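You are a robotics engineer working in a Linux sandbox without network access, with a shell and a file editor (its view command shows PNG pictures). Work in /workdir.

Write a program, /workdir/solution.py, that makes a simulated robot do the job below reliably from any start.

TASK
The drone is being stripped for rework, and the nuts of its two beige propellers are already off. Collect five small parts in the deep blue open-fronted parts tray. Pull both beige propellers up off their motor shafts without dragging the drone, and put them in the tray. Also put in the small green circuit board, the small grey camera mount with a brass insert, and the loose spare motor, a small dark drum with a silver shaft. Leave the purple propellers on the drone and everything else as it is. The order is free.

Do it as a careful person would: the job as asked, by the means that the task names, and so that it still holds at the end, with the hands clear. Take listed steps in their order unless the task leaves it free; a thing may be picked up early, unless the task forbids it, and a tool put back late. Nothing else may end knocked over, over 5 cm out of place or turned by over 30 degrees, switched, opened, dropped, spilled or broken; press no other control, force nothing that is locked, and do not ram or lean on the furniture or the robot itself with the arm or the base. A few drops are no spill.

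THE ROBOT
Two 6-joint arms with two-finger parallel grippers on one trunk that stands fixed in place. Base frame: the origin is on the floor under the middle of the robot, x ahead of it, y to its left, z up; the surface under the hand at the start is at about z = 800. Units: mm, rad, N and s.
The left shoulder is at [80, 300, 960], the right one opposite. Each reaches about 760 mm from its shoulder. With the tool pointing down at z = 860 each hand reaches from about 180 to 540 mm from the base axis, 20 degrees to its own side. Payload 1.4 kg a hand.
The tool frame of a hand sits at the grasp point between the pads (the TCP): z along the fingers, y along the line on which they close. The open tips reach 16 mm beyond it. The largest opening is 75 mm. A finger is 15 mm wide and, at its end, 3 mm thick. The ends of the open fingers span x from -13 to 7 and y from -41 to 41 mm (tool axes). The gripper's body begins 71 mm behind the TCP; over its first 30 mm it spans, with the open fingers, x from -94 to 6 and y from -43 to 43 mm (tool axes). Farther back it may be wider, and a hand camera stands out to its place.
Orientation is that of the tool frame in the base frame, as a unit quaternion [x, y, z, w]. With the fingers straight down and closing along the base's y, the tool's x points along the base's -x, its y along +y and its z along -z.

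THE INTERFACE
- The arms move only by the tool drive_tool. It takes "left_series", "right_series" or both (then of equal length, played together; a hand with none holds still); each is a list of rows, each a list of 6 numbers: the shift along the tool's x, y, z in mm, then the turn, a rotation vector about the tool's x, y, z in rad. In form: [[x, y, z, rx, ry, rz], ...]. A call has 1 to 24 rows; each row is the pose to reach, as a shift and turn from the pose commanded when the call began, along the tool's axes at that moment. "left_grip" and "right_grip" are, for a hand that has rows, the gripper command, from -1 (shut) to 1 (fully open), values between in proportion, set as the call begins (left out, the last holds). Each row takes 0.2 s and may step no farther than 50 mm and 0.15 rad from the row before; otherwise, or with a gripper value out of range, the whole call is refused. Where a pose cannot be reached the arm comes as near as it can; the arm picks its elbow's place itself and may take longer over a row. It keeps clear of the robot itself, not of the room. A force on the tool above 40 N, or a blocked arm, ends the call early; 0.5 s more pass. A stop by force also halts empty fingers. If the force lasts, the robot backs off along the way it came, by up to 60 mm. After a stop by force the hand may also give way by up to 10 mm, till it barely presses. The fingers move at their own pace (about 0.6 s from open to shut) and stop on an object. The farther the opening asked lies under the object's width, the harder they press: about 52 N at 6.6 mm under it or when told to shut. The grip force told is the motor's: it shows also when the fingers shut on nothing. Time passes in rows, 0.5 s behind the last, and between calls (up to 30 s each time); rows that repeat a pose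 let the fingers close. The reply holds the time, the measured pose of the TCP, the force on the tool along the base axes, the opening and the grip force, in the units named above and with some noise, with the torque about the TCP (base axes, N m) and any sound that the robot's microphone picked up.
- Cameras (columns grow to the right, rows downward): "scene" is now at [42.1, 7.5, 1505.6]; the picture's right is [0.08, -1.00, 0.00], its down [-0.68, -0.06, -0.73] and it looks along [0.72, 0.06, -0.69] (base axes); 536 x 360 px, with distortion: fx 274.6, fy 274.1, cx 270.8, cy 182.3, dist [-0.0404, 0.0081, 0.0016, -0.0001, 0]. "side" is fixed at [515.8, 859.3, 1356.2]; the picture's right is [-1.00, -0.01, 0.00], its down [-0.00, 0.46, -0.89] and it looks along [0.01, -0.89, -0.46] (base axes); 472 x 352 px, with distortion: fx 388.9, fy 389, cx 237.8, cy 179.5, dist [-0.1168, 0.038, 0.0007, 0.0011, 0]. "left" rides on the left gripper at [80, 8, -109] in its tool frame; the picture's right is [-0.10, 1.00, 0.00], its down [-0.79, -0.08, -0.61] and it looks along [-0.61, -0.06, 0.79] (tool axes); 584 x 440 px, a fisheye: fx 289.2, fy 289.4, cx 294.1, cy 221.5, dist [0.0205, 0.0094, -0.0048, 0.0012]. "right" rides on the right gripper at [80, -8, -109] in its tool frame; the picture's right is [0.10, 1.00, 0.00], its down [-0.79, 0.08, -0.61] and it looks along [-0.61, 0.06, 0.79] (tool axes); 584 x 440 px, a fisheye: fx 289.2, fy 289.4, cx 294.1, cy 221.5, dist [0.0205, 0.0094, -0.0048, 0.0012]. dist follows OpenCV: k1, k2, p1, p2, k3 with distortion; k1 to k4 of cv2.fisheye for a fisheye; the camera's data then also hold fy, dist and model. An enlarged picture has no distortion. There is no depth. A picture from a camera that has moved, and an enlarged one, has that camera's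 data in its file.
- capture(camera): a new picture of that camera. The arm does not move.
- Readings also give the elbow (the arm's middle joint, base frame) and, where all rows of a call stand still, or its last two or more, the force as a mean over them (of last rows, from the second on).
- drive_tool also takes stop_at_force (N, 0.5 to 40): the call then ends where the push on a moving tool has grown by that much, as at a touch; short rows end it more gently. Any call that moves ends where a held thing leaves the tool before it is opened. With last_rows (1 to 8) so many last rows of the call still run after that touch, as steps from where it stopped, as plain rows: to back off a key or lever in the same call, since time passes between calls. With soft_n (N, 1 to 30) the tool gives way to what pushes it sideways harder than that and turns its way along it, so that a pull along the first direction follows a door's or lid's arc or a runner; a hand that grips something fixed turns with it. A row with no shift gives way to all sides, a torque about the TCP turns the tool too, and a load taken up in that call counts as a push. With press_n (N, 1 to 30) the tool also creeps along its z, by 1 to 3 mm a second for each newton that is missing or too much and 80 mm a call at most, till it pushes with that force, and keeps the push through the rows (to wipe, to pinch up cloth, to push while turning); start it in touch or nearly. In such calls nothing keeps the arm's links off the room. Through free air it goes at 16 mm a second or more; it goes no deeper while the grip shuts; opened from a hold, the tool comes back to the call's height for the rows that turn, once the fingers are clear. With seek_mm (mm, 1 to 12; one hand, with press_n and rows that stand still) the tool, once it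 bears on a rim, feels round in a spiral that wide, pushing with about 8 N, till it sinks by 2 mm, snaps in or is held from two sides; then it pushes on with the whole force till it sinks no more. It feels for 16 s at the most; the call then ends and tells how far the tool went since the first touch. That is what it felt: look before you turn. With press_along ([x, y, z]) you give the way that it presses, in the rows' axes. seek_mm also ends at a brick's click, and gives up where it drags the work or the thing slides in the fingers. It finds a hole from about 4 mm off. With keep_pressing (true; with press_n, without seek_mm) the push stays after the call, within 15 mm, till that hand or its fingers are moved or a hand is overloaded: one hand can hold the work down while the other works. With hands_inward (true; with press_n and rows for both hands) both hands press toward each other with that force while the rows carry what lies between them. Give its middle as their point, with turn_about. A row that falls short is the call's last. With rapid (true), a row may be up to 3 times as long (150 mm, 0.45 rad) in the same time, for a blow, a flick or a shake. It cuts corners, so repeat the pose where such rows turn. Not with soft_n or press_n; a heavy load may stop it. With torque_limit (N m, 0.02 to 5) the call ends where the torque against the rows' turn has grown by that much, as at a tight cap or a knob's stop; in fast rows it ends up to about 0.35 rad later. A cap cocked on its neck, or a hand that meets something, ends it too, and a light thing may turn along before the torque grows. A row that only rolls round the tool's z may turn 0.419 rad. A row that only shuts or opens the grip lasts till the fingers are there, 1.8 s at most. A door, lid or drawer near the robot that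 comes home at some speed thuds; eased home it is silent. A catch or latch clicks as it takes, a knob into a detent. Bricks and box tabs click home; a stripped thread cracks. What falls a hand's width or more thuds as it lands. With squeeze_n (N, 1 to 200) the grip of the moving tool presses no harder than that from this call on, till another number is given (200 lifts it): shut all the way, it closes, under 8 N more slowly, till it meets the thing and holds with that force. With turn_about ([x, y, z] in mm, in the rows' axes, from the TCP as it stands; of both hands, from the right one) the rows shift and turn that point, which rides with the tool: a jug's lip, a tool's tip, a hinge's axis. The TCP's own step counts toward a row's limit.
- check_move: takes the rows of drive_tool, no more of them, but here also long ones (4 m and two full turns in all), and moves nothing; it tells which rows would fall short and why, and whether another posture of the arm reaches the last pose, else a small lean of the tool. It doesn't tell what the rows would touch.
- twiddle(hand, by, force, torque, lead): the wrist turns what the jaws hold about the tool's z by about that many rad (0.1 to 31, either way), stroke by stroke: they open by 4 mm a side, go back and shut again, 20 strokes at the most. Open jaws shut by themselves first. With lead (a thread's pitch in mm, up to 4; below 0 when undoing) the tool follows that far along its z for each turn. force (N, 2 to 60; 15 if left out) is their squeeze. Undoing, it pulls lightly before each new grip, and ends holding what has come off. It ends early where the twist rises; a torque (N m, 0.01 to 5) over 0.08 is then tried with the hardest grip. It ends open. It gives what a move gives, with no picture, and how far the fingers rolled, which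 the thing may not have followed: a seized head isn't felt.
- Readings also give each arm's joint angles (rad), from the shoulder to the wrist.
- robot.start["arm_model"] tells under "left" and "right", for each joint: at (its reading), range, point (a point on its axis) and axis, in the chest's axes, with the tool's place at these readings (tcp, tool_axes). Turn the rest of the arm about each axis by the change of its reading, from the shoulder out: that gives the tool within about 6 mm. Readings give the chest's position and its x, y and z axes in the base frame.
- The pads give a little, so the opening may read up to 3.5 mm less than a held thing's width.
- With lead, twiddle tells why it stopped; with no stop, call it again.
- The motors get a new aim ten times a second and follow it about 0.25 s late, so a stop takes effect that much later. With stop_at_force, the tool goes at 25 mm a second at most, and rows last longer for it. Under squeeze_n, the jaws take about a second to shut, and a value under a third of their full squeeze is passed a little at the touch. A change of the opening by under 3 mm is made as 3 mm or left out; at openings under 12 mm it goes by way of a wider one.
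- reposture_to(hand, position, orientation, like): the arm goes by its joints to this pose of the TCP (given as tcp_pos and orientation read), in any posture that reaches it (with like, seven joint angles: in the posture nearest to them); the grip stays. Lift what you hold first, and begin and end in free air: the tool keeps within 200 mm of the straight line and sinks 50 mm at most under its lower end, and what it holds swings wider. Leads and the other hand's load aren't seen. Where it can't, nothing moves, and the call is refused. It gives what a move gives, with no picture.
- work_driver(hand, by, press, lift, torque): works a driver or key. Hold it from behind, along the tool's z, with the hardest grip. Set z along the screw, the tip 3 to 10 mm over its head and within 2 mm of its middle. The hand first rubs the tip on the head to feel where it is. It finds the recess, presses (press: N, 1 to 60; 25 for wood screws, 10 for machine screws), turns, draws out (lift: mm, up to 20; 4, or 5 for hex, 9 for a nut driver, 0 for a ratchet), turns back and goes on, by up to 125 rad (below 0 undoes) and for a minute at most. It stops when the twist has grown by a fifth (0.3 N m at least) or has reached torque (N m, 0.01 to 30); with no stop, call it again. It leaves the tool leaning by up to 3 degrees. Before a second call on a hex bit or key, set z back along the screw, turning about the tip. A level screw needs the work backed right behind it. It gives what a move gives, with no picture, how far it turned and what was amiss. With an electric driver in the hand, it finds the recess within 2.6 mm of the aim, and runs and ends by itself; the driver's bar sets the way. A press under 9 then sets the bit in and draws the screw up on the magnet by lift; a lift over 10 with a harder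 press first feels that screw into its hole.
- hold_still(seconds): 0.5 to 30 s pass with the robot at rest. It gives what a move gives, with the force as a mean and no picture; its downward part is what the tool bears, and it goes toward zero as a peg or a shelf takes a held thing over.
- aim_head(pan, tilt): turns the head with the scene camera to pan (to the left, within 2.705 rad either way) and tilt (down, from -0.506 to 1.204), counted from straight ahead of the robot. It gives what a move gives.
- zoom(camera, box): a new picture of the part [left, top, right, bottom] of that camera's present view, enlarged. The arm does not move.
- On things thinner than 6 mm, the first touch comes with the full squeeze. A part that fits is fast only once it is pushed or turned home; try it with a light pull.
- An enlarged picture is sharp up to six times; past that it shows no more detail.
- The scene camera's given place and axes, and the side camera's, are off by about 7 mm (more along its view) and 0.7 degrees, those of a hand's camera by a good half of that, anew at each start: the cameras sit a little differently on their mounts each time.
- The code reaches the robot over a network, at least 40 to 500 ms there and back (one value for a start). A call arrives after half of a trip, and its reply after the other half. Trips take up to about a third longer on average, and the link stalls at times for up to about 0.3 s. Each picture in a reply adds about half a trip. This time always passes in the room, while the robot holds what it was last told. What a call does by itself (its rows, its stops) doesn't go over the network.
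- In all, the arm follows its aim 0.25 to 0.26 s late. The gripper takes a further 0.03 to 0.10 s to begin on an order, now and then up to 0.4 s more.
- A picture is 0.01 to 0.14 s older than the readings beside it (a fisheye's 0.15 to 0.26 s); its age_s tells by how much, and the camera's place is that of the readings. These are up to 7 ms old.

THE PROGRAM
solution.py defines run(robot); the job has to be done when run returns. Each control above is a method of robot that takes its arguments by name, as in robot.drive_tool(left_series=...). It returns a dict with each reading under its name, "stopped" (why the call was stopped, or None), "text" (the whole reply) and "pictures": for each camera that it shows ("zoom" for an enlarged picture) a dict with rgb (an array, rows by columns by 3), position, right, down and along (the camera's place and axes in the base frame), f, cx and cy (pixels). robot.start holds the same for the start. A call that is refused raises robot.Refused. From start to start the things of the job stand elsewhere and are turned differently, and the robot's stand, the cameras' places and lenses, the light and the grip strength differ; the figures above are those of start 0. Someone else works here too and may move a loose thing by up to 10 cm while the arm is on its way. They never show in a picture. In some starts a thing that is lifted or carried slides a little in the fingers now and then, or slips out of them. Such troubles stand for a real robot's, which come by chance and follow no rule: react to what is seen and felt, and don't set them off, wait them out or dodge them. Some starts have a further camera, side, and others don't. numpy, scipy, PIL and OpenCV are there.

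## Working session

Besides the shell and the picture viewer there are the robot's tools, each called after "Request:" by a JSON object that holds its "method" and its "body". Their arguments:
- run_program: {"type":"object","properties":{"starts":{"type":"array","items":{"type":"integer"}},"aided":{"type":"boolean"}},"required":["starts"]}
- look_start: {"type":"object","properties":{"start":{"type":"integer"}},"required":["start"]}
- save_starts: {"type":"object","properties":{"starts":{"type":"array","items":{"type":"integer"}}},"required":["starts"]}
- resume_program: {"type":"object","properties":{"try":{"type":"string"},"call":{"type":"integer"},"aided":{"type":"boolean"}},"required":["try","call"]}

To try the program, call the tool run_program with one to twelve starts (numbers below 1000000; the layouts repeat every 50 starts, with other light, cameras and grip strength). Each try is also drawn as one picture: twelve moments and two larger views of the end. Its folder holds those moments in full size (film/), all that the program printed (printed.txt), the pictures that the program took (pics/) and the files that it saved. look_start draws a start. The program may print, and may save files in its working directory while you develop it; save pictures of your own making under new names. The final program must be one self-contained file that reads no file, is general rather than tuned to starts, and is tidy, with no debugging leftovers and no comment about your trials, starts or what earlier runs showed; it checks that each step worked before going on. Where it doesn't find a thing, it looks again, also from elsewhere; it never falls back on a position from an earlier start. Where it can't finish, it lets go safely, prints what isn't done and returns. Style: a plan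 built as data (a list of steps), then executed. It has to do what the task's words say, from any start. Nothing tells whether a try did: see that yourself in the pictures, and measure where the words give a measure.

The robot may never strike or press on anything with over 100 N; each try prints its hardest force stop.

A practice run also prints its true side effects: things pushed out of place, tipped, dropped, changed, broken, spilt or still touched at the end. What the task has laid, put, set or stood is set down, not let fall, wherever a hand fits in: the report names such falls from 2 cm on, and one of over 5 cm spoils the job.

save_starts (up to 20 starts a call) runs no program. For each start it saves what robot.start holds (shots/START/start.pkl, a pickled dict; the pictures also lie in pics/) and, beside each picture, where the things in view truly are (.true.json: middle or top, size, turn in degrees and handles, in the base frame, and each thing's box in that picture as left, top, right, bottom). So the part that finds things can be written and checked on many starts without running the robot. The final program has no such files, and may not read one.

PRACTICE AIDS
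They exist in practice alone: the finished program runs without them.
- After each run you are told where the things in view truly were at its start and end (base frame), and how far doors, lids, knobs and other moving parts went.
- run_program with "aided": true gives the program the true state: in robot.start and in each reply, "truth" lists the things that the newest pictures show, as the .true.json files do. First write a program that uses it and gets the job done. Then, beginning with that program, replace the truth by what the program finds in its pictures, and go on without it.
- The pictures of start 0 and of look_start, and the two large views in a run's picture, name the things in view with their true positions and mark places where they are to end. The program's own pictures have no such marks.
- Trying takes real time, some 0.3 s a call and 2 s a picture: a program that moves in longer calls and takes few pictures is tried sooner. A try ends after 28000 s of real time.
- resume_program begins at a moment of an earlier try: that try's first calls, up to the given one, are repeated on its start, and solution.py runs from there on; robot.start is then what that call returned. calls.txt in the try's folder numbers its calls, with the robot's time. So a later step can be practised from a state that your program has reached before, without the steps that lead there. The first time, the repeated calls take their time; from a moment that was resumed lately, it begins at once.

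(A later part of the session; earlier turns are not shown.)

```bash
cd /workdir && cat src/30_see.py src/40_room.py
```

```text
# ---------------------------------------------------------------- finding things

BLADE_LENGTH, BLADE_PITCH, HUB_HEIGHT = 65.0, rad(22), 7.0
MOUNTED_LEVEL, BELL_LEVEL, MOTOR_SPACING = BENCH + 42.0, BENCH + 38.0, 181.0
DRUM_RADIUS, DRUM_HEIGHT = 14.0, 19.0
TRAY_LENGTH, TRAY_WIDTH, TRAY_HEIGHT, TRAY_FRONT, TRAY_FLOOR = 235.0, 146.0, 125.0, 64.0, 4.0
THIRDS = np.arange(3) * 2 * np.pi / 3
RING = np.array([heading(a) for a in rad(np.arange(0, 360, 10))])


@dataclass
class Thing:
    """Something seen. Its x axis runs along its long side, or along a blade; p is on what it rests on."""
    kind: str
    p: np.ndarray
    yaw: float = 0.0
    score: float = 0.0

    @property
    def pose(self):
        return Pose(self.p, turn(self.yaw * UP))


def around(point, radius):
    return (point[0] - radius, point[0] + radius), (point[1] - radius, point[1] + radius)


def peaks(score, least, apart):
    """Local maxima of a score picture, the best first."""
    tops = np.argwhere((score >= cv2.dilate(score, np.ones((apart, apart)))) & (score > least))
    return sorted(map(tuple, tops), key=lambda at: -score[at])


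def disc(radius):
    return cv2.getStructuringElement(cv2.MORPH_ELLIPSE, (2 * radius + 1, 2 * radius + 1))


def rectangles(mask, seen, grid, least_area):
    """Middle, heading of the long side, both sides' lengths and the filled share of each blob wholly in sight."""
    cell = grid[1, 0, 0] - grid[0, 0, 0]
    hidden = cv2.dilate(np.pad(~seen[1:-1, 1:-1], 1, constant_values=True).astype(np.uint8), disc(1)) > 0
    for contour in cv2.findContours(mask.astype(np.uint8), cv2.RETR_EXTERNAL, cv2.CHAIN_APPROX_NONE)[0]:
        columns, rows = contour[:, 0].T
        area = cv2.contourArea(contour) * cell ** 2
        if area > least_area and not hidden[rows, columns].any():
            middle, sides, angle = cv2.minAreaRect(grid[rows, columns, :2].astype(np.float32))
            yield (np.r_[middle, BENCH], rad(angle + 90 * (sides[0] < sides[1])),
                   np.sort(sides)[::-1] + cell, area / np.prod(sides))


def find_boards(view, area):
    grid = level_grid(*area, BENCH + 1.5, 0.8)
    rgb, seen = view.sample(view.rgb, grid)
    r, g, b = np.moveaxis(blur(rgb, 0.7), -1, 0)
    green = (g > 1.15 * r + 4) & (g > 1.1 * b + 3)
    mask = cv2.morphologyEx((green & seen).astype(np.uint8), cv2.MORPH_CLOSE, disc(6))
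    return [Thing("board", middle, yaw, filled - abs(sides - 36).sum() / 20)
            for middle, yaw, sides, filled in rectangles(mask, seen, grid, 700) if abs(sides - 36).max() < 7]


def find_mounts(view, area):
    """Pale grey plates of the mount's size; one that shows a brass insert scores higher."""
    grid = level_grid(*area, BENCH + 2.5, 0.8)
    rgb, seen = view.sample(view.rgb, grid)
    rgb = blur(rgb, 0.7)
    pale = np.log(rgb.min(-1) + 10)
    brass = (rgb[..., 0] > 1.45 * rgb[..., 2] + 12) & (rgb[..., 1] > 1.15 * rgb[..., 2] + 6)
    grey = seen & ((rgb.min(-1) > 0.72 * rgb.max(-1)) | brass)
    found = []
    for level in np.log([140, 110, 85, 65, 50]):
        mask = cv2.morphologyEx((grey & ((pale > level) | brass)).astype(np.uint8), cv2.MORPH_OPEN, disc(3))
        for middle, yaw, sides, filled in rectangles(cv2.morphologyEx(mask, cv2.MORPH_CLOSE, disc(3)), seen, grid, 900):
            if abs(sides - [45, 33]).max() < 6 and filled > 0.78:
                i, j = np.round((middle - grid[0, 0])[:2] / 0.8).astype(int)
                insert = brass[max(i - 28, 0):i + 29, max(j - 28, 0):j + 29].sum()
                found.append(Thing("mount", middle, yaw, filled - abs(sides - [44.5, 32.5]).sum() / 15 + (8 < insert < 200)))
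    return distinct(found, 20)


def distinct(things, apart):
    kept = []
    for thing in sorted(things, key=lambda t: -t.score):
        if all(np.linalg.norm(thing.p - other.p) > apart for other in kept):
            kept.append(thing)
    return kept


def find_motors(view, area, level=BENCH + DRUM_HEIGHT):
    """Upright motors: a round spoked top at that level over a dark drum, with a bright shaft."""
    grid = level_grid(*area, level, 1.0)
    light, red = np.log(view.rgb.mean(-1) + 10), np.log(view.rgb[..., 0] + 10.0)
    flat, seen = view.sample(light, grid)
    inner, outer = (np.pad(disc(r), 18 - r).astype(np.float32) for r in (13, 18))
    rough = cv2.filter2D(flat, -1, inner / inner.sum() - (outer - inner) / (outer - inner).sum())
    rough[cv2.erode(seen.astype(np.uint8), disc(16)) == 0] = 0
    shifts, found = level_grid((-6, 6.1), (-6, 6.1), 0, 0.5).reshape(-1, 1, 3), []
    for at in peaks(rough, 0.2, 15)[:60]:
        rim, outside = (view.sample(light, grid[at] + shifts + radius * RING)[0] for radius in (13.0, 15.3))
        edge = np.clip(rim - outside, -0.3, 0.9).mean(1)
        top = grid[at] + shifts[edge.argmax(), 0]
        facing = RING[RING @ unit((view.pose.p - top) * [1, 1, 0]) > 0.55]
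        drum = np.median(view.sample(red, top + DRUM_RADIUS * facing - UP * np.arange(5.0, 13)[:, None, None])[0])
        spokes = view.sample(light, top + RING * np.arange(6.0, 11)[:, None, None])[0]
        colour = view.sample(view.rgb, top + RING * np.arange(6.0, 14)[:, None, None])[0].mean((0, 1))
        shaft = view.sample(light, top + 1.5 * RING[::6] + UP * np.arange(7.0, 13)[:, None, None])[0].max(1).mean()
        score = min(edge.max() / 0.3, (spokes.mean() - drum) / 0.8, spokes.std() / 0.2, (shaft - drum) / 1.2)
        if score > 0.7 and colour.min() > 0.72 * colour.max():
            found.append(Thing("motor", top - UP * DRUM_HEIGHT, 0.0, score))
    return distinct(found, 20)


def paleness(view):
    return np.log(view.rgb[..., :2].min(-1) + 25.0)


def fit_propeller(view, centre, yaw):
    """Refine a propeller's hub and heading from the middle lines of its blades; or None."""
    pale, across, radii = paleness(view), np.arange(-13, 13.1, 0.5), np.arange(24.0, 57, 2)
    for _ in range(3):
        rows, misses = [], []
        for angle in yaw + THIRDS:
            along, side = heading(angle), heading(angle + np.pi / 2)
            strip, _ = view.sample(pale, centre + radii[:, None, None] * along + across[None, :, None] * side)
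            for radius, line in zip(radii, strip):
                top = 18 + line[18:-18].argmax()
                floors = np.percentile(line[:top], 15), np.percentile(line[top:], 15)
                low, high = (np.flatnonzero(line < (line[top] + floor) / 2) for floor in floors)
                if line[top] - max(floors) > 0.12 and (low < top).any() and (high > top).any():
                    rows.append([side[0], side[1], radius])
                    misses.append((across[low[low < top].max()] + across[high[high > top].min()]) / 2)
        if len(rows) < 25:
            return None
        rows, misses = np.array(rows), np.array(misses)
        fit = least_squares(lambda s: np.r_[rows @ s - misses, 0.2 * s[:2]], np.zeros(3), loss="soft_l1", f_scale=0.5)
        centre, yaw = centre + [fit.x[0], fit.x[1], 0], yaw + fit.x[2]
    return (centre, yaw) if (abs(fit.fun[:-2]) < 1.5).sum() >= 28 else None


def find_propellers(view, area, level=BENCH + HUB_HEIGHT / 2):
    """Beige three-bladed propellers lying flat at that level."""
    cell = 1.5
    grid = level_grid(*area, level, cell)
    pale, _ = view.sample(paleness(view), grid)
    offsets = level_grid((-60, 61), (-60, 61), 0, cell)
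    angles = rad(np.arange(0, 360, 5))
    blades = []
    for angle in angles:
        along, across = offsets @ heading(angle), offsets @ heading(angle + np.pi / 2)
        strips = [((along > 22) & (along < 58) & (abs(across - at) < 2.2)).astype(np.float32) for at in (0, -13, 13)]
        middle, left, right = (cv2.filter2D(pale, -1, strip / strip.sum()) for strip in strips)
        blades.append(middle - np.maximum(left, right))
    scores = np.reshape(blades, (3, -1) + pale.shape).min(0)
    best, found = scores.max(0), []
    for at in peaks(best, 0.15, 21)[:12]:
        fit = fit_propeller(view, grid[at], angles[scores[:, at[0], at[1]].argmax()])
        if fit is not None:
            lines = fit[0] + np.array([heading(fit[1] + a) for a in THIRDS])[:, None] * np.arange(14.0, 40, 2)[:, None]
            r, g, b = np.median(view.sample(view.rgb, lines)[0], axis=1).T
            if ((0.82 * r < g) & (g < 1.3 * r) & (b < 1.25 * g)).all():
                found.append(Thing("propeller", fit[0] - UP * HUB_HEIGHT / 2, fit[1], best[at]))
    return distinct(found, 25)


def tray_faces():
    """The tray's floor and walls; its x axis points to the low front."""
    x, y = TRAY_LENGTH / 2, TRAY_WIDTH / 2
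    walls = (((x, y), (-x, y), TRAY_HEIGHT), ((x, -y), (-x, -y), TRAY_HEIGHT), ((-x, y), (-x, -y), TRAY_HEIGHT),
             ((x, y), (x, -y), TRAY_FRONT), ((x, y), (x, y - 11), TRAY_HEIGHT), ((x, -y), (x, 11 - y), TRAY_HEIGHT))
    return np.array([[(x, y, 0), (-x, y, 0), (-x, -y, 0), (x, -y, 0)]] +
                    [[(*a, 0), (*b, 0), (*b, top), (*a, top)] for a, b, top in walls], float)


def tray_outline(view, tray):
    """1 where the tray shows in a picture without distortion, or with little."""
    drawn = np.zeros((2 * view.height, 2 * view.width), np.uint8)
    for face in view.pixels(tray.pose.carry(tray_faces())):
        cv2.fillConvexPoly(drawn, np.round((np.clip(face, -2e3, 4e3) * 2 + 0.5) * 16).astype(np.int32), 255, shift=4)
    return cv2.resize(drawn, (view.width, view.height), interpolation=cv2.INTER_AREA) / np.float32(255)


def fit_tray(view, blue, counted, start, step, stiffness=0.0):
    """Move a tray about till its outline best covers the blue; the score is the share of counted pixels that agree."""
    def tray_at(x):
        return Thing("tray", np.array([x[0], x[1], BENCH]), x[2] / 100)

    def misfit(x):
        wrong = (abs(tray_outline(view, tray_at(x)) - blue) * counted).sum() / ((blue * counted).sum() + 1)
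        return wrong + stiffness * ((x - first) ** 2).sum()

    first = np.r_[start.p[:2], start.yaw * 100]
    fit = minimize(misfit, first, method="Nelder-Mead",
                   options=dict(initial_simplex=np.vstack([first, first + step * np.eye(3)]), xatol=0.2, fatol=1e-3))
    return replace(tray_at(fit.x), score=1 - fit.fun)


def find_tray(view):
    """The tray, from its deep blue in a picture that shows all of it; or None."""
    view = view.reduced(450)
    blue = cv2.morphologyEx(tray_colour(view.rgb), cv2.MORPH_OPEN, disc(1))
    contours = cv2.findContours(blue.astype(np.uint8), cv2.RETR_EXTERNAL, cv2.CHAIN_APPROX_NONE)[0]
    if not contours:
        return None
    blue = cv2.drawContours(np.zeros_like(blue), [max(contours, key=cv2.contourArea)], -1, 1, cv2.FILLED)
    middle = view.on_level(np.argwhere(blue).mean(0)[::-1], BENCH + TRAY_HEIGHT / 2) - UP * TRAY_HEIGHT / 2
    starts = sorted((Thing("tray", middle, yaw) for yaw in rad(np.arange(0, 180, 15))),
                    key=lambda tray: abs(tray_outline(view, tray) - blue).sum())[:2]
    tray = max((fit_tray(view, blue, 1, replace(start, yaw=start.yaw + half), 10.0) for start in starts for half in (0, np.pi)),
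               key=lambda tray: tray.score)
    return tray if tray.score > 0.85 else None


def follow_tray(view, tray):
    """The tray, from the parts of its outline that a hand's camera above it sees; None if it is not about there."""
    grid = level_grid(*around(tray.p, 300), BENCH + TRAY_HEIGHT / 2, 1.5)
    rgb, seen = view.sample(view.rgb, grid)
    view = top_view(rgb, grid, view.pose.p, seen)
    outline = (tray_outline(view, tray) > 0.5).astype(np.uint8)
    band = (cv2.morphologyEx(outline, cv2.MORPH_GRADIENT, disc(14)) > 0) & view.usable
    tray = fit_tray(view, tray_colour(view.rgb), band, tray, 4.0, 3e-4)
    return tray if tray.score > 0.8 else None


# ---------------------------------------------------------------- keeping clear of things

def spaced(low, high, gap=14.0):
    return np.linspace(low, high, int(np.ceil((high - low) / gap)) + 1)


@functools.lru_cache(maxsize=None)
def hand_shape(opening, sign):
    """Balls (x, y, z, radius) in the tool's frame: the fingers' ends, and the rest of the hand."""
    sections = ((16, -5, 2), (8, -13, 3.5), (0, -20, 5), (-12, -31, 7.5),
                (-28, -45, 14), (-42, -62, 20), (-55, -97, 28), (-71, -97, 32))
    fingers = np.array([(x, side * (opening / 2 + out), z, 0.0) for z, back, thick in sections for side in (-1, 1)
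                        for x in spaced(back, 7) for out in (0, thick)])
    body = [(x, y, z, 0) for z in (-75, -95) for x in spaced(-97, 7) for y in spaced(-45, 45) if abs(y) == 45 or x in (-97, 7)]
    body += [(-85, y, -102, 12) for y in (-10, 10)] + [(-44, 0, z, 30) for z in (-115, -145)]
    body += [(x, 0.1 * sign * x, -122, 9) for x in range(-6, 80, 12)] + [(85, 8 * sign, -117, 19)]
    ends = fingers[:, 2] > -20
    return fingers[ends], np.vstack([fingers[~ends], body])


def as_balls(points):
    return np.c_[points, np.zeros(len(points))]


def carried(pose, balls):
    return np.c_[pose.carry(balls[:, :3]), balls[:, 3]]


def arm_shape(arm, read):
    """Balls round the forearm and the wrist, in the base frame."""
    q = arm.joints(read)
    _, points, axes = arm.links(q)
    crook = points[2] + turn(q[0] * UP) @ turn([0, q[1] + q[2], 0]) @ [-60, 0, 0]
    centres = np.vstack([np.linspace(crook, points[3], 8), points[4], points[4] - 60 * axes[4]])
    return np.c_[centres, np.full(len(centres), 40.0)]


def whole_arm(arm):
    hand = np.vstack(hand_shape(round(arm.opening()), arm.sign))
    return np.vstack([carried(arm.pose(), hand), arm_shape(arm, arm.read_pose())])


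def box(frame, x_range, y_range, top):
    """An upright box, given along a thing's axes."""
    middle = frame.pose.carry([np.mean(x_range), np.mean(y_range), 0])
    return [middle[0], middle[1], frame.yaw, np.ptp(x_range) / 2, np.ptp(y_range) / 2, top]


def tray_boxes(tray):
    x, y, rim = TRAY_LENGTH / 2, TRAY_WIDTH / 2, BENCH + TRAY_HEIGHT
    sides = [box(tray, along, np.multiply(across, side), rim) for side in (-1, 1)
             for along, across in (((-x, x), (y - 3, y + 2)), ((x - 5, x), (y - 11, y)))]
    return sides + [box(tray, (-x, 20 - x), (-y, y), rim), box(tray, (x - 10, x), (-y, y), BENCH + TRAY_FRONT + 3)]


def drone_boxes(drone):
    """The drone, its mat and the cluttered back of the bench; the origin is midway between the front motors."""
    motors = [box(drone, (-14, 14), (y - 14, y + 14), BENCH + 54) for y in (-MOTOR_SPACING / 2, MOTOR_SPACING / 2)]
    return motors + [box(drone, x, y, BENCH + top) for x, y, top in (
        ((-90, 400), (-900, 900), 12), ((-28, 200), (-115, 115), 26), ((-15, 200), (-20, 20), 60),
        ((10, 200), (-25, 25), 102), ((70, 210), (-160, 160), 58), ((-10, 400), (240, 900), 85),
        ((-90, 400), (440, 900), 50), ((-90, 400), (-900, -320), 85))]


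class Room:
    """Upright boxes, and the balls of the other arm, that an arm keeps clear of."""

    def __init__(self, boxes=(), balls=None):
        self.boxes = np.array([[0, 0, 0, 185, 420, BENCH + 100]] + list(boxes), float)
        self.balls = balls

    def gaps(self, balls):
        x, y, yaw, half_x, half_y, top = self.boxes.T[:, :, None]
        dx, dy = balls[:, 0] - x, balls[:, 1] - y
        out = np.array([abs(dx * np.cos(yaw) + dy * np.sin(yaw)) - half_x,
                        abs(dy * np.cos(yaw) - dx * np.sin(yaw)) - half_y, balls[:, 2] - top])
        gaps = (np.linalg.norm(np.maximum(out, 0), axis=0) + np.minimum(out.max(0), 0)).min(0)
        if self.balls is not None:
            gaps = np.minimum(gaps, (cdist(balls[:, :3], self.balls[:, :3]) - self.balls[:, 3]).min(1))
        return gaps - balls[:, 3]

    def in_sight(self, eye, points):
        lines = points + (eye - points) * np.linspace(0.1, 1, 50)[:, None, None]
        return self.gaps(as_balls(lines.reshape(-1, 3))).min() > 2

    def clearance(self, arm, read, opening, load=None):
        """Room round the whole arm. Only the fingers' ends and the load may touch the bench."""
        pose = arm.as_true(read)
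        ends, rest = hand_shape(round(opening), arm.sign)
        low = carried(pose, ends if load is None else np.vstack([ends, load]))
        high = np.vstack([carried(pose, rest), arm_shape(arm, read)])
        return min(self.gaps(np.vstack([low, high])).min(), (high[:, 2] - high[:, 3]).min() - BENCH)


def reachable(arm, pose, most=rad(30)):
    """The read pose for this pose, leaned outward as little as brings it within reach; or None."""
    axis = np.cross(unit((pose.p - arm.root) * [1, 1, 0]), UP)
    read = arm.as_read(pose)
    for lean in np.arange(0, most + 1e-6, rad(1.5)):
        leaned = read.nudged(np.r_[0, 0, 0, axis * lean])
        if arm.slack(leaned) > 0:
            return leaned
    return None


def free_way(arm, goal, room, opening, load=None):
    """Read poses from here to the goal, arched over whatever is in the way; or None."""
    start, end = np.clip(arm.joints(arm.commanded), JOINT_LOW, JOINT_HIGH), arm.joints(goal)
    ends = hand_shape(round(opening), arm.sign)[0]
    low = ends if load is None else np.vstack([ends, load])

    def clearance(read):
        return min(room.clearance(arm, read, opening, load), arm.as_true(read).carry(low[:, :3])[:, 2].min() - BENCH)

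    t = np.linspace(0, 1, 41)
    wanted = np.minimum(30, np.minimum(clearance(arm.commanded) - 4 + 80 * t, clearance(goal) - 4 + 80 * (1 - t)))
    for arch, wait in itertools.product((0, 0.1, 0.2, 0.32, 0.45, 0.6), (0, 0.2)):
        progress = np.clip((t - wait) / (1 - 2 * wait), 0, 1)
        path = start + (end - start) * progress[:, None]
        path[:, 1] -= arch * np.minimum(1, 5 * np.minimum(t, 1 - t))
        reads = [arm.links(q)[0] for q in path]
        if all(clearance(read) >= least for read, least in zip(reads[1:], wanted[1:])):
            return thinned(arm.commanded, reads)
    return None
```

```bash
cd /workdir && cat src/50_grasp.py src/60_job.py
```

```text
# ---------------------------------------------------------------- choosing grips and places

@dataclass
class Part:
    """A kind of part: how it is found, its shape as points, and its grips as (point, heading, width)."""
    find: object
    least: float
    period: float
    shape: np.ndarray
    grips: list
    grip_height: float


def slab(length, width, low, high):
    return np.array([(x, y, z) for x in spaced(-length / 2, length / 2, 8) for y in spaced(-width / 2, width / 2, 8)
                     for z in (low, high)])


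def drum(radius, low, high):
    return np.vstack([r * RING[::3] + z * UP for r in (radius / 2, radius) for z in (low, high)])


QUARTERS, CENTRE = np.arange(4) * np.pi / 2, np.zeros(3)
BLADES = np.vstack([(slab(56, 12, 1.5, 5.5) + [37, 0, 0]) @ turn(a * UP).T for a in THIRDS])
PARTS = {
    "board": Part(find_boards, 0.0, np.pi / 2, slab(36, 36, 0, 3), [(CENTRE, a, 36.0) for a in QUARTERS], 3.0),
    "mount": Part(find_mounts, 0.7, np.pi, np.vstack([slab(44, 32, 0, 4), drum(6, 4, 20)]),
                  [(CENTRE, a, width) for a, width in zip(QUARTERS, (32.0, 44.0) * 2)], 4.0),
    "motor": Part(find_motors, 0.9, 1e-9, np.vstack([drum(DRUM_RADIUS, 0, DRUM_HEIGHT), drum(2.5, DRUM_HEIGHT, 33)]),
                  [(CENTRE, a, 28.0) for a in rad(np.arange(0, 360, 15))], DRUM_HEIGHT),
    "propeller": Part(find_propellers, 0.0, 2 * np.pi / 3, np.vstack([drum(6.5, 0, HUB_HEIGHT), BLADES]),
                      [(17 * heading(a), a + half, 7.0) for a in THIRDS for half in (0, np.pi)], 5.0),
}
PAD = np.array([(x, 0.0, z) for z in np.arange(16.0, -8, -1) for x in np.arange(z - 21, 7.1)])
HOVER = 90.0


@dataclass
class Grip:
    """The hand's pose on a thing, the thing's width there, and the opening to come and go with."""
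    pose: Pose
    width: float
    opening: float
    score: float


def load_of(thing, pose):
    """A thing's shape in the frame of a hand that takes it at this pose."""
    return as_balls(pose.local(thing.pose.carry(PARTS[thing.kind].shape)))


def outline_box(thing):
    shape = PARTS[thing.kind].shape
    low, high = shape.min(0), shape.max(0)
    return box(thing, (low[0], high[0]), (low[1], high[1]), thing.p[2] + high[2])


def column(arm, pose, heights):
    """Read poses straight above a pose, leaned where the reach asks for it; or None."""
    reads = [reachable(arm, pose.shifted(UP * height)) for height in heights]
    return None if any(read is None for read in reads) else reads


def top_grip(arm, thing, room):
    """The best grip from above with the fingertips on the bench; or None."""
    part, best = PARTS[thing.kind], None
    for (point, angle, width), lean in itertools.product(part.grips, rad(np.arange(-14, 43, 7))):
        R = tool_axes(thing.yaw + angle, lean)
        pad = PAD @ R.T
        tip = pad[:, 2].min()
        middle = pad[pad[:, 2] < tip + part.grip_height].mean(0)
        pose = Pose(thing.pose.carry(point) - [middle[0], middle[1], tip], R)
        slack = arm.slack(arm.as_read(pose))
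        reads = column(arm, pose, (0, 30, 60, HOVER)) if slack > 0.1 else None
        if not reads:
            continue
        seen = room.in_sight((arm.as_true(reads[-1]) @ arm.camera).p, thing.p + 20 * RING[::6])
        for spare in (30, 18):
            gap = min(room.clearance(arm, read, width + spare) for read in reads)
            score = min(gap, 16) + spare / 6 - 20 * abs(lean) + 20 * min(slack, 0.4) - width / 6 + 8 * seen
            if gap > 3 and (best is None or score > best.score):
                best = Grip(pose, width, width + spare, score)
    return best


def blade_grip(arm, propeller, room):
    """The best grip on a mounted propeller by the two faces of a blade, coming from its high edge; or None."""
    best, opening = None, 20.0
    for angle, steeper, sweep, flip in itertools.product(
            propeller.yaw + THIRDS, rad([0, 6, 12]), rad(np.arange(-37.5, 46, 7.5)), (1, -1)):
        blade, pitch = heading(angle), BLADE_PITCH + steeper
        chord = -heading(angle + arm.sign * np.pi / 2) * np.cos(pitch) - UP * np.sin(pitch)
        y, z = flip * np.cross(chord, blade), np.cos(sweep) * chord - np.sin(sweep) * blade
        R = np.array([np.cross(y, z), y, z]).T
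        pose = Pose(propeller.p + 42 * blade + UP * (HUB_HEIGHT / 2 + 1.5) - R @ [-1, 0, 4], R)
        reads = [arm.as_read(pose.shifted(shift)) for shift in (0, -25 * z, 30 * UP)]
        slack = min(map(arm.slack, reads))
        if slack > 0.02:
            gap = min(room.clearance(arm, read, opening) for read in reads)
            score = min(gap, 15) - 6 * abs(sweep) - 40 * steeper + 20 * min(slack, 0.2)
            if gap > 0 and (best is None or score > best.score):
                best = Grip(pose, 1.0, opening, score)
    return best


class Heap:
    """The heights of what lies in the tray, over the tray's own x and y."""

    CELL = 2.0

    def __init__(self):
        self.heights = np.full((161, 161), TRAY_FLOOR, np.float32)

    def _cells(self, points):
        cells = np.clip(np.round(points[..., :2] / self.CELL).astype(int) + 80, 0, 160)
        return cells[..., 0], cells[..., 1]

    def under(self, points):
        return self.heights[self._cells(points)]

    def add(self, points):
        tops = np.zeros_like(self.heights)
        np.maximum.at(tops, self._cells(points), points[:, 2])
        self.heights = np.maximum(self.heights, cv2.dilate(tops, disc(3)))


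def tray_place(arm, load, level, opening, tray, heap, room, outward):
    """Where in the tray to let a load go, as the hand's pose in the tray's frame; or None.

    level is the load's own up in the hand's frame; outward rates places away from the tray's front half.
    """
    spots = level_grid((-96, 97), (-48, 49), 0, 8.0).reshape(-1, 1, 3)
    walls = Room(tray_boxes(Thing("tray", UP * BENCH)))
    walls.boxes = walls.boxes[1:]
    ends, rest = hand_shape(round(opening), arm.sign)
    balls, options = np.vstack([load, ends, rest]), []
    for half, yaw, lean, side in itertools.product((0, np.pi), rad([-14, 0, 14]), rad([-24, -12, 0, 12, 24]), rad([-14, 0, 14])):
        R = tool_axes(half + yaw, lean, side)
        points = balls[:, :3] @ R.T + spots
        low = points[:, :len(load) + len(ends)]
        lift = (heap.under(low) - low[..., 2]).max(1)
        points[..., 2] += lift[:, None]
        fall = points[:, :len(load), 2].mean(1) - TRAY_FLOOR - np.mean((load[:, :3] @ level) - (load[:, :3] @ level).min())
        flat = np.c_[points.reshape(-1, 3) + UP * BENCH, np.tile(balls[:, 3], len(spots))]
        gap = walls.gaps(flat).reshape(len(spots), -1).min(1)
        middle = points[:, :len(load)].mean(1)
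        score = np.minimum(gap, 13) - 0.35 * fall - 4 * abs(side) - 25 * (1 - (R @ level)[2]) + outward(middle)
        options += [(score[i], gap[i], Pose(spots[i, 0] + UP * lift[i], R)) for i in np.flatnonzero(gap > 6)]
    for _, gap, place in sorted(options, key=lambda option: -option[0]):
        pose = tray.pose @ place
        reads = column(arm, pose, np.arange(0, TRAY_HEIGHT + 30, 12)) if arm.slack(arm.as_read(pose)) > 0.05 else None
        if reads and all(room.clearance(arm, read, opening, load) > min(gap, 13) - 3 for read in reads):
            return place
    return None


def press_pose(arm, seat, room):
    """Shut fingertips on a bare motor's top, just before its shaft, coming as steeply as the reach allows; or None."""
    toward = np.arctan2(*(seat - arm.root)[1::-1])
    for pitch, roll in itertools.product(rad(np.arange(45, 19, -5)), (np.pi / 2, -np.pi / 2)):
        R = tool_axes(toward, np.pi / 2 - pitch) @ turn(roll * UP)
        pose = Pose(seat - 8 * heading(toward) + 1.5 * UP - R @ [1, 0, 16], R)
        reads = [arm.as_read(pose.shifted(UP * height)) for height in (-15, 30)]
        if min(map(arm.slack, reads)) > 0.03 and room.clearance(arm, reads[1], 0) > 8:
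            return pose
    return None


def bench_place(arm, held, spots, room):
    """The hand's pose to set a load down on one of the spots, the best first, about as level as it was; or None."""
    middle, ends = held.load[:, :3].mean(0), hand_shape(round(held.width), arm.sign)[0]
    level = Rotation.align_vectors([UP], [held.level])[0].as_matrix()
    steeper = np.cross(level[:, 2], -UP)
    steeper = steeper / max(np.linalg.norm(steeper), 0.1)
    for spot in spots:
        best = None
        for yaw, tilt in itertools.product(rad(np.arange(0, 360, 15)), rad([0, 8, 13, 18])):
            R = turn(yaw * UP) @ turn(steeper * tilt) @ level
            lowest = (np.vstack([held.load, ends])[:, :3] @ R[2]).min()
            pose = Pose(np.r_[(spot - R @ middle)[:2], BENCH - lowest], R)
            reads = [arm.as_read(pose.shifted(shift)) for shift in (0, 60 * UP, -30 * R[:, 2])]
            slack = min(map(arm.slack, reads))
            if slack > 0.05:
                gap = min(room.clearance(arm, read, held.width + 14, held.load) for read in reads)
                score = min(gap, 16) - 30 * tilt + 10 * min(slack, 0.4)
                if gap > 9 and (best is None or score > best[0]):
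                    best = score, pose
        if best:
            return best[1]
    return None


# ---------------------------------------------------------------- what is known, and getting about

PARKED = {"left": [0.7, -0.4, 1.55, 0.5, 0.5, 0.0], "right": [0.0, -0.4, 1.55, 0.5, -0.25, 0.0]}


@dataclass
class Held:
    """A thing in a hand: its shape and its own up in the hand's frame, and the opening it was taken with."""
    kind: str
    load: np.ndarray
    level: np.ndarray
    width: float


class Job:
    def __init__(self, robot):
        self.robot = robot
        self.left, self.right = self.arms = Arm(robot, "left"), Arm(robot, "right")
        self.left.partner, self.right.partner = self.right, self.left
        self.head = self.map = self.tray = self.drone = None
        self.mounted, self.loose, self.held, self.heap = {}, [], {}, Heap()

    def room(self, arm, without=None):
        things = [thing for thing in self.loose + list(self.mounted.values()) if thing is not without]
        boxes = [outline_box(thing) for thing in things]
        boxes += (tray_boxes(self.tray) if self.tray else []) + (drone_boxes(self.drone) if self.drone else [])
        return Room(boxes, whole_arm(arm.partner)[::2] + [0, 0, 0, 8])

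    def travel(self, arm, goal, opening=None):
        """Through free air to a read pose, ending at rest."""
        held = self.held.get(arm.side)
        way = goal and free_way(arm, goal, self.room(arm), max(arm.opening(), opening or 0), held and held.load)
        if not way:
            raise Trouble(f"no free way for the {arm.side} arm")
        arm.drive(way + way[-1:] * 2, opening)

    def park(self, arm):
        goal = arm.links(PARKED[arm.side])[0]
        if np.linalg.norm(arm.commanded.p - goal.p) > 15:
            self.travel(arm, goal)

    def look(self, arm):
        """A hand camera's picture, which also tells where the hand truly is."""
        held = self.held.get(arm.side)
        view = arm.look(held and held.load)
        fix = self.map.locate(view, 28 if arm.located else 45)
        if fix:
            p0 = arm.pose()  # dev
            arm.correct(fix)
            dbg("fix", arm.side, p0.twist_to(arm.pose()) * [1, 1, 1, 57, 57, 57], len(fix.rays))  # dev
        else:  # dev
            dbg("nofix", arm.side)  # dev
        return view.placed(arm.pose() @ arm.camera)

    def look_for(self, arm, thing, radius):
        """The thing as a hand's camera sees it now; or None."""
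        part = PARTS[thing.kind]
        found = [t for t in part.find(self.look(arm), around(thing.p, radius + 45)) if t.score > part.least]
        seen = min(found, key=lambda t: np.linalg.norm(t.p - thing.p), default=None)
        dbg("seen", thing.kind, seen and (seen.p - thing.p, round(np.degrees(wrap(seen.yaw - thing.yaw, part.period))), round(float(seen.score), 2)))  # dev
        return seen and replace(seen, yaw=thing.yaw + wrap(seen.yaw - thing.yaw, part.period))

    def survey(self):
        """With both arms out of the way, find the tray, the drone's propellers and the loose parts."""
        for arm in self.arms:
            self.park(arm)
        view = self.head.survey()
        self.tray = find_tray(view)
        if not self.tray:
            raise Trouble("the tray is not to be seen")
        found = [t for part in PARTS.values() for t in part.find(view, WORK_AREA) if t.score > part.least]
        self.loose = [t for t in found if not self.in_tray(t) and self.drone.pose.local(t.p)[0] < -40]
        dbg("survey", self.tray, *[(t.kind, t.p, round(float(t.score), 2)) for t in self.loose])  # dev

    def in_tray(self, thing):
        return (abs(self.tray.pose.local(thing.p)[:2]) < [TRAY_LENGTH / 2, TRAY_WIDTH / 2]).all()


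def front_propellers(view):
    """The left and the right one of two beige propellers that stand a motor spacing apart."""
    found = find_propellers(view, ((480, 880), (-420, 320)), MOUNTED_LEVEL)
    pairs = [(a, b) for a, b in itertools.permutations(found, 2) if abs(a.p[1] - b.p[1] - MOTOR_SPACING) < 20
             and abs(np.linalg.norm(a.p - b.p) - MOTOR_SPACING) < 14]
    if not pairs:
        raise Trouble("the drone's beige propellers are not to be seen")
    return min(pairs, key=lambda pair: pair[0].p[0] + pair[1].p[0])


def drone_at(left, right):
    x, y, _ = left - right
    return Thing("drone", (left + right) / 2, np.arctan2(y, x) - np.pi / 2)


def get_bearings(job):
    """Raise the arms, seat the cameras, map the bench and find the drone."""
    first_views = [arm.own_view(job.robot.start["pictures"][arm.side]) for arm in job.arms]
    for arm in job.arms:
        arm.drive(thinned(arm.commanded, [reachable(arm, arm.commanded.shifted(UP * h), rad(45)) for h in range(10, 111, 10)]))
        job.park(arm)
        ok = arm.calibrate_camera(arm.look())
        dbg("camera", ok, arm.camera.p)  # dev
    job.head = Head(job.robot)
    view = job.head.survey()
    fixes = [fix for fix in (BenchMap(view).locate(first, 40) for first in first_views) if fix]
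    hubs = np.array([propeller.p + UP * HUB_HEIGHT / 2 for propeller in front_propellers(view)])
    job.head.mend(true_seat(view.pose, fixes, hubs, MOTOR_SPACING))
    view = view.placed(view.pose.nudged(job.head.twist))
    job.map = BenchMap(view)
    job.mounted = dict(zip(("left", "right"), front_propellers(view)))
    job.drone = drone_at(job.mounted["left"].p, job.mounted["right"].p)
    dbg("seat", len(fixes), job.head.twist * [1, 1, 1, 57, 57, 57], job.mounted, job.drone)  # dev
    job.survey()
```

```bash
cd /workdir && cat src/70_skills.py dev/r1.py dev/r2.py dev/log.py dev/build.sh dev/show.sh dev/mkck.py dev/replay.py
```

```text
# ---------------------------------------------------------------- handling parts

def check_held(job, arm):
    held = job.held[arm.side]
    if arm.opening() < held.width - max(2.0, 0.3 * held.width):
        del job.held[arm.side]
        raise Trouble(f"the {held.kind} slipped from the fingers")


def pick(job, arm, thing):
    """Take a loose thing off the bench from above."""
    for _ in range(4):
        grip = top_grip(arm, thing, job.room(arm, thing))
        if not grip:
            raise Trouble(f"the {arm.side} hand has no way to the {thing.kind}")
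        hold = thing.pose.inverse() @ grip.pose
        dbg("grip", thing.kind, arm.side, "lean", round(np.degrees(np.arccos(-grip.pose.R[2, 2]))), grip.width, grip.opening, round(grip.score))  # dev
        job.travel(arm, column(arm, grip.pose, [HOVER])[0], grip.opening)
        seen = job.look_for(arm, thing, 110)
        if not seen and job.room(arm, thing).in_sight((arm.pose() @ arm.camera).p, thing.p + 20 * RING[::6]):
            raise Trouble(f"the {thing.kind} is not where it was")
        seen = seen or thing
        moved = np.linalg.norm(seen.p - thing.p) > 10 or abs(seen.yaw - thing.yaw) > rad(10)
        thing.p, thing.yaw = seen.p, seen.yaw
        if not moved:
            break
    arm.glide(column(arm, thing.pose @ hold, [65, 42]))
    seen = job.look_for(arm, thing, 10)
    if seen:
        thing.p, thing.yaw = seen.p, seen.yaw
    pose = thing.pose @ hold
    arm.glide(column(arm, pose, [26]))
    arm.settle(pose.shifted(12 * UP), 2.0, 3)
    arm.push_by(-20 * UP)
    dbg("down", pose.twist_to(arm.pose()) * [1, 1, 1, 57, 57, 57], T(arm, thing.kind))  # dev
    width = arm.grip(0, 30)
    dbg("shut", width, pose.twist_to(arm.pose()) * [1, 1, 1, 57, 57, 57], T(arm, thing.kind))  # dev
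    if not 0.4 * grip.width < width < grip.width + 6:
        arm.grip(grip.opening)
        arm.glide(column(arm, pose, [20, 55, HOVER]))
        raise Trouble(f"the fingers missed the {thing.kind}")
    job.loose = [other for other in job.loose if other is not thing]
    job.held[arm.side] = Held(thing.kind, load_of(thing, pose), pose.R.T @ UP, width)
    arm.glide(column(arm, pose, [20, 55, HOVER]))
    dbg("up", arm.opening(), T(arm, thing.kind))  # dev
    check_held(job, arm)


def put_in_tray(job, arm):
    held = job.held[arm.side]
    opening, heights = held.width + 14, np.array([TRAY_HEIGHT + 30, 120, 85, 50, 25, 10])
    tall = held.kind in ("motor", "mount")
    for _ in range(4):
        place = tray_place(arm, held.load, held.level, opening, job.tray, job.heap, job.room(arm),
                           lambda m: tall * 0.06 * np.hypot(m[:, 0] - 40, 1.5 * m[:, 1]))
        if not place:
            raise Trouble("no room for the hand in the tray")
        job.travel(arm, column(arm, job.tray.pose @ place, heights[:1])[0])
        check_held(job, arm)
        tray = follow_tray(job.look(arm), job.tray)
        dbg("tray", tray and (tray.p - job.tray.p, np.degrees(tray.yaw - job.tray.yaw).round(1), round(tray.score, 3)), place.p)  # dev
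        break
    pose = (tray or job.tray).pose @ place
    arm.settle(arm.as_true(column(arm, pose, heights[:1])[0]), 3.0, 3)
    for read in column(arm, pose, heights[1:]):
        arm.glide([read])
        dbg("  in", read.twist_to(arm.read_pose())[:3])  # dev
    arm.glide(column(arm, pose, [0]), 4.0)
    dbg("placed", pose.twist_to(arm.pose()) * [1, 1, 1, 57, 57, 57], arm.opening(), T(arm, held.kind))  # dev
    check_held(job, arm)
    arm.grip(opening)
    del job.held[arm.side]
    job.heap.add(place.carry(held.load[:, :3]))
    arm.glide(column(arm, pose, heights[::-1][1:]))
    dbg("out", T(arm, held.kind))  # dev


def collect(job, kind):
    things = [thing for thing in job.loose if thing.kind == kind]
    if not things:
        raise Trouble(f"the {kind} is not to be seen")
    thing = max(things, key=lambda t: t.score)
    pick(job, job.left, thing)
    put_in_tray(job, job.left)


def clear_spots(job, arm):
    """Bare places on the bench where the left hand can take a part from above, the best first."""
    spots = level_grid(*WORK_AREA, BENCH, 20.0).reshape(-1, 3)
    reach = np.linalg.norm((spots - job.left.root)[:, :2], axis=1)
    ahead = job.drone.pose.local(spots)[:, 0]
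    fit = (ahead > -300) & (ahead < -165) & (reach > 280) & (reach < 600) & (np.linalg.norm((spots - arm.root)[:, :2], axis=1) < 680)
    spots, reach = spots[fit], reach[fit]
    things = Room([outline_box(thing) for thing in job.loose] + [box(job.tray, (-118, 118), (-75, 75), BENCH + TRAY_HEIGHT)])
    gaps = things.gaps(as_balls(spots))
    score = np.minimum(gaps, 140) - np.maximum(reach - 480, 0) - 0.2 * abs(ahead[fit] + 230)
    return [spots[i] for i in np.argsort(-score) if gaps[i] > 80][:40]


def set_down(job, arm):
    """Lay what a hand holds on a clear part of the bench."""
    held = job.held[arm.side]
    pose = bench_place(arm, held, clear_spots(job, arm), job.room(arm))
    if not pose:
        raise Trouble(f"no room on the bench for the {held.kind}")
    dbg("set down at", pose.p, "pitch", np.degrees(np.arcsin(-pose.R[2, 2])).round(), "tilt", np.degrees(np.arccos(min(1, (pose.R @ held.level)[2]))).round())  # dev
    job.travel(arm, arm.as_read(pose.shifted(60 * UP)))
    job.look(arm)
    arm.glide(column(arm, pose, [35, 18, 8]))
    arm.glide(column(arm, pose, [0]), 4.0)
    dbg("laid", pose.twist_to(arm.pose()) * [1, 1, 1, 57, 57, 57], arm.opening(), T(arm, held.kind))  # dev
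    arm.grip(held.width + 12)
    dbg("open", T(arm, held.kind))  # dev
    del job.held[arm.side]
    back = pose.shifted(-32 * pose.R[:, 2])
    arm.glide([arm.as_read(back)], 6.0)
    dbg("back", T(arm, held.kind))  # dev
    arm.glide(column(arm, back, [50]))


# ---------------------------------------------------------------- pulling a propeller

def take_blade(job, arm):
    """Grip the mounted propeller on this arm's side by a blade."""
    propeller = job.mounted[arm.side]
    grip = blade_grip(arm, propeller, job.room(arm, propeller))
    if not grip:
        raise Trouble(f"the {arm.side} hand has no way to its propeller")
    dbg("blade", arm.side, grip.pose.p - propeller.p, "pitch", np.degrees(np.arcsin(-grip.pose.R[2, 2])).round(), round(grip.score))  # dev
    back = grip.pose.shifted(-25 * grip.pose.R[:, 2])
    job.travel(arm, column(arm, back, [80])[0], grip.opening)
    job.look(arm)
    arm.glide(column(arm, back, [45, 20]))
    job.look(arm)
    arm.settle(back)
    arm.glide([arm.as_read(pose) for pose in back.line_to(grip.pose, 13, 1)], 5.0)
    dbg("at", grip.pose.twist_to(arm.pose()) * [1, 1, 1, 57, 57, 57], T(arm, "propeller"), T(arm, "drone"))  # dev
    width = arm.grip(0, 60, 7)
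    dbg("shut", width, grip.pose.twist_to(arm.pose()) * [1, 1, 1, 57, 57, 57], T(arm, "propeller"), T(arm, "drone"))  # dev
    return grip


def hold_drone(job, arm):
    """Hold the drone down by the propeller on this arm's side, or by its bare motor; gives the way back."""
    if arm.side in job.mounted:
        pose = take_blade(job, arm).pose
        arm.push_by(-16 * UP)
    else:
        seat = job.drone.pose.carry([0, arm.sign * MOTOR_SPACING / 2, 0])
        pose = press_pose(arm, np.r_[seat[:2], BELL_LEVEL], job.room(arm))
        if not pose:
            raise Trouble(f"the {arm.side} hand cannot reach the drone")
        job.travel(arm, column(arm, pose, [80])[0], 0)
        job.look(arm)
        arm.glide(column(arm, pose, [55, 35]))
        job.look(arm)
        arm.glide(column(arm, pose, [20]))
        arm.settle(pose.shifted(8 * UP))
        arm.push_by(-26 * UP)
    dbg("holding", pose.twist_to(arm.pose()) * [1, 1, 1, 57, 57, 57], T(arm, "drone"))  # dev
    return pose


def release_drone(job, arm, pose):
    arm.push_by(16 * UP)
    if arm.side in job.mounted:
        arm.grip(20)
        pose = pose.shifted(-25 * pose.R[:, 2])
        arm.glide([arm.as_read(pose)], 6.0)
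    arm.glide(column(arm, pose, [35, 80]))
    dbg("released", T(arm, "drone"))  # dev


def pull(job, side):
    arm = getattr(job, side)
    for s, propeller in job.mounted.items():
        fit = fit_propeller(job.head.close_up(propeller.p, 90), propeller.p + UP * HUB_HEIGHT / 2, propeller.yaw)
        dbg("refit", s, fit and (fit[0] - propeller.p, np.degrees(fit[1] - propeller.yaw).round()))  # dev
        propeller.p, propeller.yaw = fit[0] - UP * HUB_HEIGHT / 2, fit[1]
    holding = hold_drone(job, arm.partner)
    grip = take_blade(job, arm)
    start, other = arm.pose(), arm.partner.pose()
    for _ in range(18):
        step = 0.3 * arm.pose().twist_to(start)
        step[2] = 4.0
        arm.drive([arm.commanded.nudged(step / 2), arm.commanded.nudged(step)])
        dbg("lift", start.twist_to(arm.pose()) * [1, 1, 1, 57, 57, 57], arm.partner.pose().p - other.p, arm.opening(), T(arm, "propeller"), T(arm, "drone"))  # dev
        if arm.pose().p[2] - start.p[2] > 28:
            break
    propeller = job.mounted.pop(side)
    job.held[side] = Held("propeller", load_of(propeller, grip.pose), grip.pose.R.T @ UP, arm.opening())
    arm.glide(column(arm, grip.pose, [60]))
    release_drone(job, arm.partner, holding)
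    job.park(arm.partner)
    set_down(job, arm)
    job.survey()


def run(robot):
    job = Job(robot)
    get_bearings(job)
    for f, kind in ((collect, "motor"), (collect, "mount"), (collect, "board"), (pull, "right"), (collect, "propeller"), (pull, "left"), (collect, "propeller")):
        try:
            if f is pull: job.survey()
            f(job, kind)
        except Trouble as trouble:
            dbg("TROUBLE", trouble)
            return
    job.park(job.left)


def run(robot):
    job = restore(robot, "/workdir/runs/016_start2/ck_186.pkl")
    arm, thing = job.left, job.loose[0]
    for r, half, squeeze in ((50, 4, 25), (42, -4, 10), (34, 3, 10), (57, -3, 10), (42, 0, 40)):
        PARTS["propeller"].grips = [(r * heading(a) + half * heading(a + np.pi / 2), a, 13.0) for a in THIRDS]
        grip = top_grip(arm, thing, job.room(arm, thing))
        hold = thing.pose.inverse() @ grip.pose
        dbg("TRY", r, squeeze, "hub in tool", grip.pose.local(thing.p), grip.pose.R[:, 2])
        job.travel(arm, column(arm, grip.pose, [45])[0], 36)
        thing = job.look_for(arm, thing, 30) or thing
        pose = thing.pose @ hold
        arm.glide(column(arm, pose, [24]))
        arm.settle(pose.shifted(12 * UP), 1.2, 4)
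        arm.push_by(-20 * UP)
        dbg("down", arm.pose().local(thing.p), T(arm, "propeller"))
        width = arm.grip(0, squeeze, 10)
        dbg("shut", width, pose.inverse().carry(arm.pose().p), T(arm, "propeller"))
        try: arm.glide(column(arm, pose, [25]))
        except Trouble: pass
        dbg("up", arm.opening(), T(arm, "propeller"))
        c = arm.commanded
        try: arm.drive(thinned(c, [c.shifted([0, 0, 60]), c.shifted([-80, 0, 60]), c.shifted([-80, -80, 60]), c.shifted([0, 0, 60]), c.shifted([0, 0, 20])]))
        except Trouble: pass
        dbg("wait", arm.opening(), T(arm, "propeller"))
        arm.glide(column(arm, pose, [10, 0]))
        arm.grip(22)
        arm.glide(column(arm, pose, [60]))
        thing = job.look_for(arm, thing, 30) or thing
        job.loose = [thing]


# ---- development only
import pickle,time,traceback
np.set_printoptions(precision=1,suppress=True,linewidth=190)
_f=open("out.txt","w")
def dbg(*a): print('[%d]'%len(_LOG),*a,file=_f,flush=True)
_LOG=[]
class Logged:
    def __init__(s,r): s._r=r;s.start=r.start;s.Refused=r.Refused
    def __getattr__(s,name):
        def f(**kw):
            o=getattr(s._r,name)(**kw);_LOG.append((name,kw,o))
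            if o.get('stopped'): dbg('STOPPED',o['stopped'])
            for l in o.get('text','').split('\n'):
                if not any(l.startswith(x) for x in('clock','left_','right_','chest','head pan','taken','left joints allow','right joints allow')) and 'times; it has' not in l: dbg('TEXT',l)
            return o
        return f
_run=run
def run(robot):
    try: _run(Logged(robot))
    except Exception: dbg(traceback.format_exc());raise
    finally: pickle.dump((robot.start,_LOG),open('log.pkl','wb'))
_N={'board':'circuit board','mount':'printed camera mount','motor':'spare motor','propeller':'propeller','drone':'racing drone'}
def T(arm,kind):
    ts=[t for t in arm.reply.get('truth',[]) if t['name']==_N[kind]]
    if not ts: return ''
    t=min(ts,key=lambda t:np.linalg.norm(np.array(t['centre'])-arm.pose().p))
    return 'T%s'%str([*map(int,t['centre']),int(t['yaw']),int(t['tilt'])])
_OWN={'Job','Arm','Head','BenchMap','View','Pose','Thing','Held','Heap','Grip'}
def checkpoint(job,name=None):
    class P(pickle.Pickler):
        def persistent_id(s,o):
            if o is job.robot: return 'robot'
            if isinstance(o,type) and o.__name__ in _OWN: return o.__name__
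    with open(name or 'ck_%d.pkl'%(len(_LOG)+_BASE[0]),'wb') as f: P(f,2).dump(job)
_BASE=[0]
def restore(robot,path):
    class U(pickle.Unpickler):
        def persistent_load(s,n): return robot if n=='robot' else globals()[n]
    _BASE[0]=int(path[:-4].split('_')[-1])
    return U(open(path,'rb')).load()
#!/bin/bash
cd /workdir; cat src/[1-7]*.py "$@" dev/log.py > solution.py; python3 -c "import ast;ast.parse(open('solution.py').read())"
#!/bin/bash
cd /workdir; R=${1:-$(ls -d runs/* | tail -1)}; sed 's/\.0\b//g;s/np.float[0-9]*//g;s/array//g;s/  */ /g;s/\[ /[/g;s/\. / /g;s/\.\]/]/g' $R/out.txt | cut -c1-${W:-190}
# mkck.py run n : checkpoint of the job just before call n+1
import sys,pickle,gc
run,n=sys.argv[1],int(sys.argv[2])
st,log=pickle.load(open(run+'/log.pkl','rb'));it=iter(log[:n])
class Stop(BaseException): pass
class R:
    start=st
    class Refused(Exception): pass
    def __getattr__(s,nm):
        def f(**kw):
            e=next(it,None)
            if e is None: raise Stop
            assert e[0]==nm;return e[2]
        return f
src=open(run+'/solution.py').read();src=src[:src.index('# ---- development only')]
g={'dbg':lambda *a:None,'T':lambda *a:'','__name__':'__main__','checkpoint':lambda *a:None};exec(compile(src,'sol','exec'),g)
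jobs=[];o=g['Job'].__init__
def init(s,*a): o(s,*a);jobs.append(s)
g['Job'].__init__=init
try: g['run'](R())
except Stop: pass
lg=open('/workdir/dev/log.py').read();h={'pickle':pickle};exec(lg[lg.index('_OWN='):],h)
h['checkpoint'](jobs[0],f'{run}/ck_{n}.pkl');print(jobs[0].loose)
# replay(run): runs that try's own solution.py against its log; returns kept views
def replay(run):
    st,log=load(run);it=iter(log);kept=[]
    class R:
        start=st
        class Refused(Exception): pass
        def __getattr__(s,n):
            def f(**kw):
                name,_,o=next(it);assert name==n,(name,n);return o
            return f
    src=open(run+'/solution.py').read();src=src[:src.index('# ---- development only')]
    g={'dbg':lambda *a:None,'T':lambda *a:'','keep':lambda *a:None,'__name__':'__main__'};exec(compile(src,'sol','exec'),g)
    def wrapm(cls,name,tag):
        o=getattr(cls,name)
        def f(s,*a):
            v=o(s,*a);w=View.__new__(View);w.__dict__=dict(v.__dict__);w.pose=Pose(v.pose.p,v.pose.R);kept.append((tag,len(log)-it.__length_hint__(),w));return v
        setattr(cls,name,f)
    wrapm(g['Head'],'survey','survey');wrapm(g['Job'],'look','look')
    try: g['run'](R())
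    except (StopIteration,AssertionError) as e: print('replay ended',e)
    return kept
```

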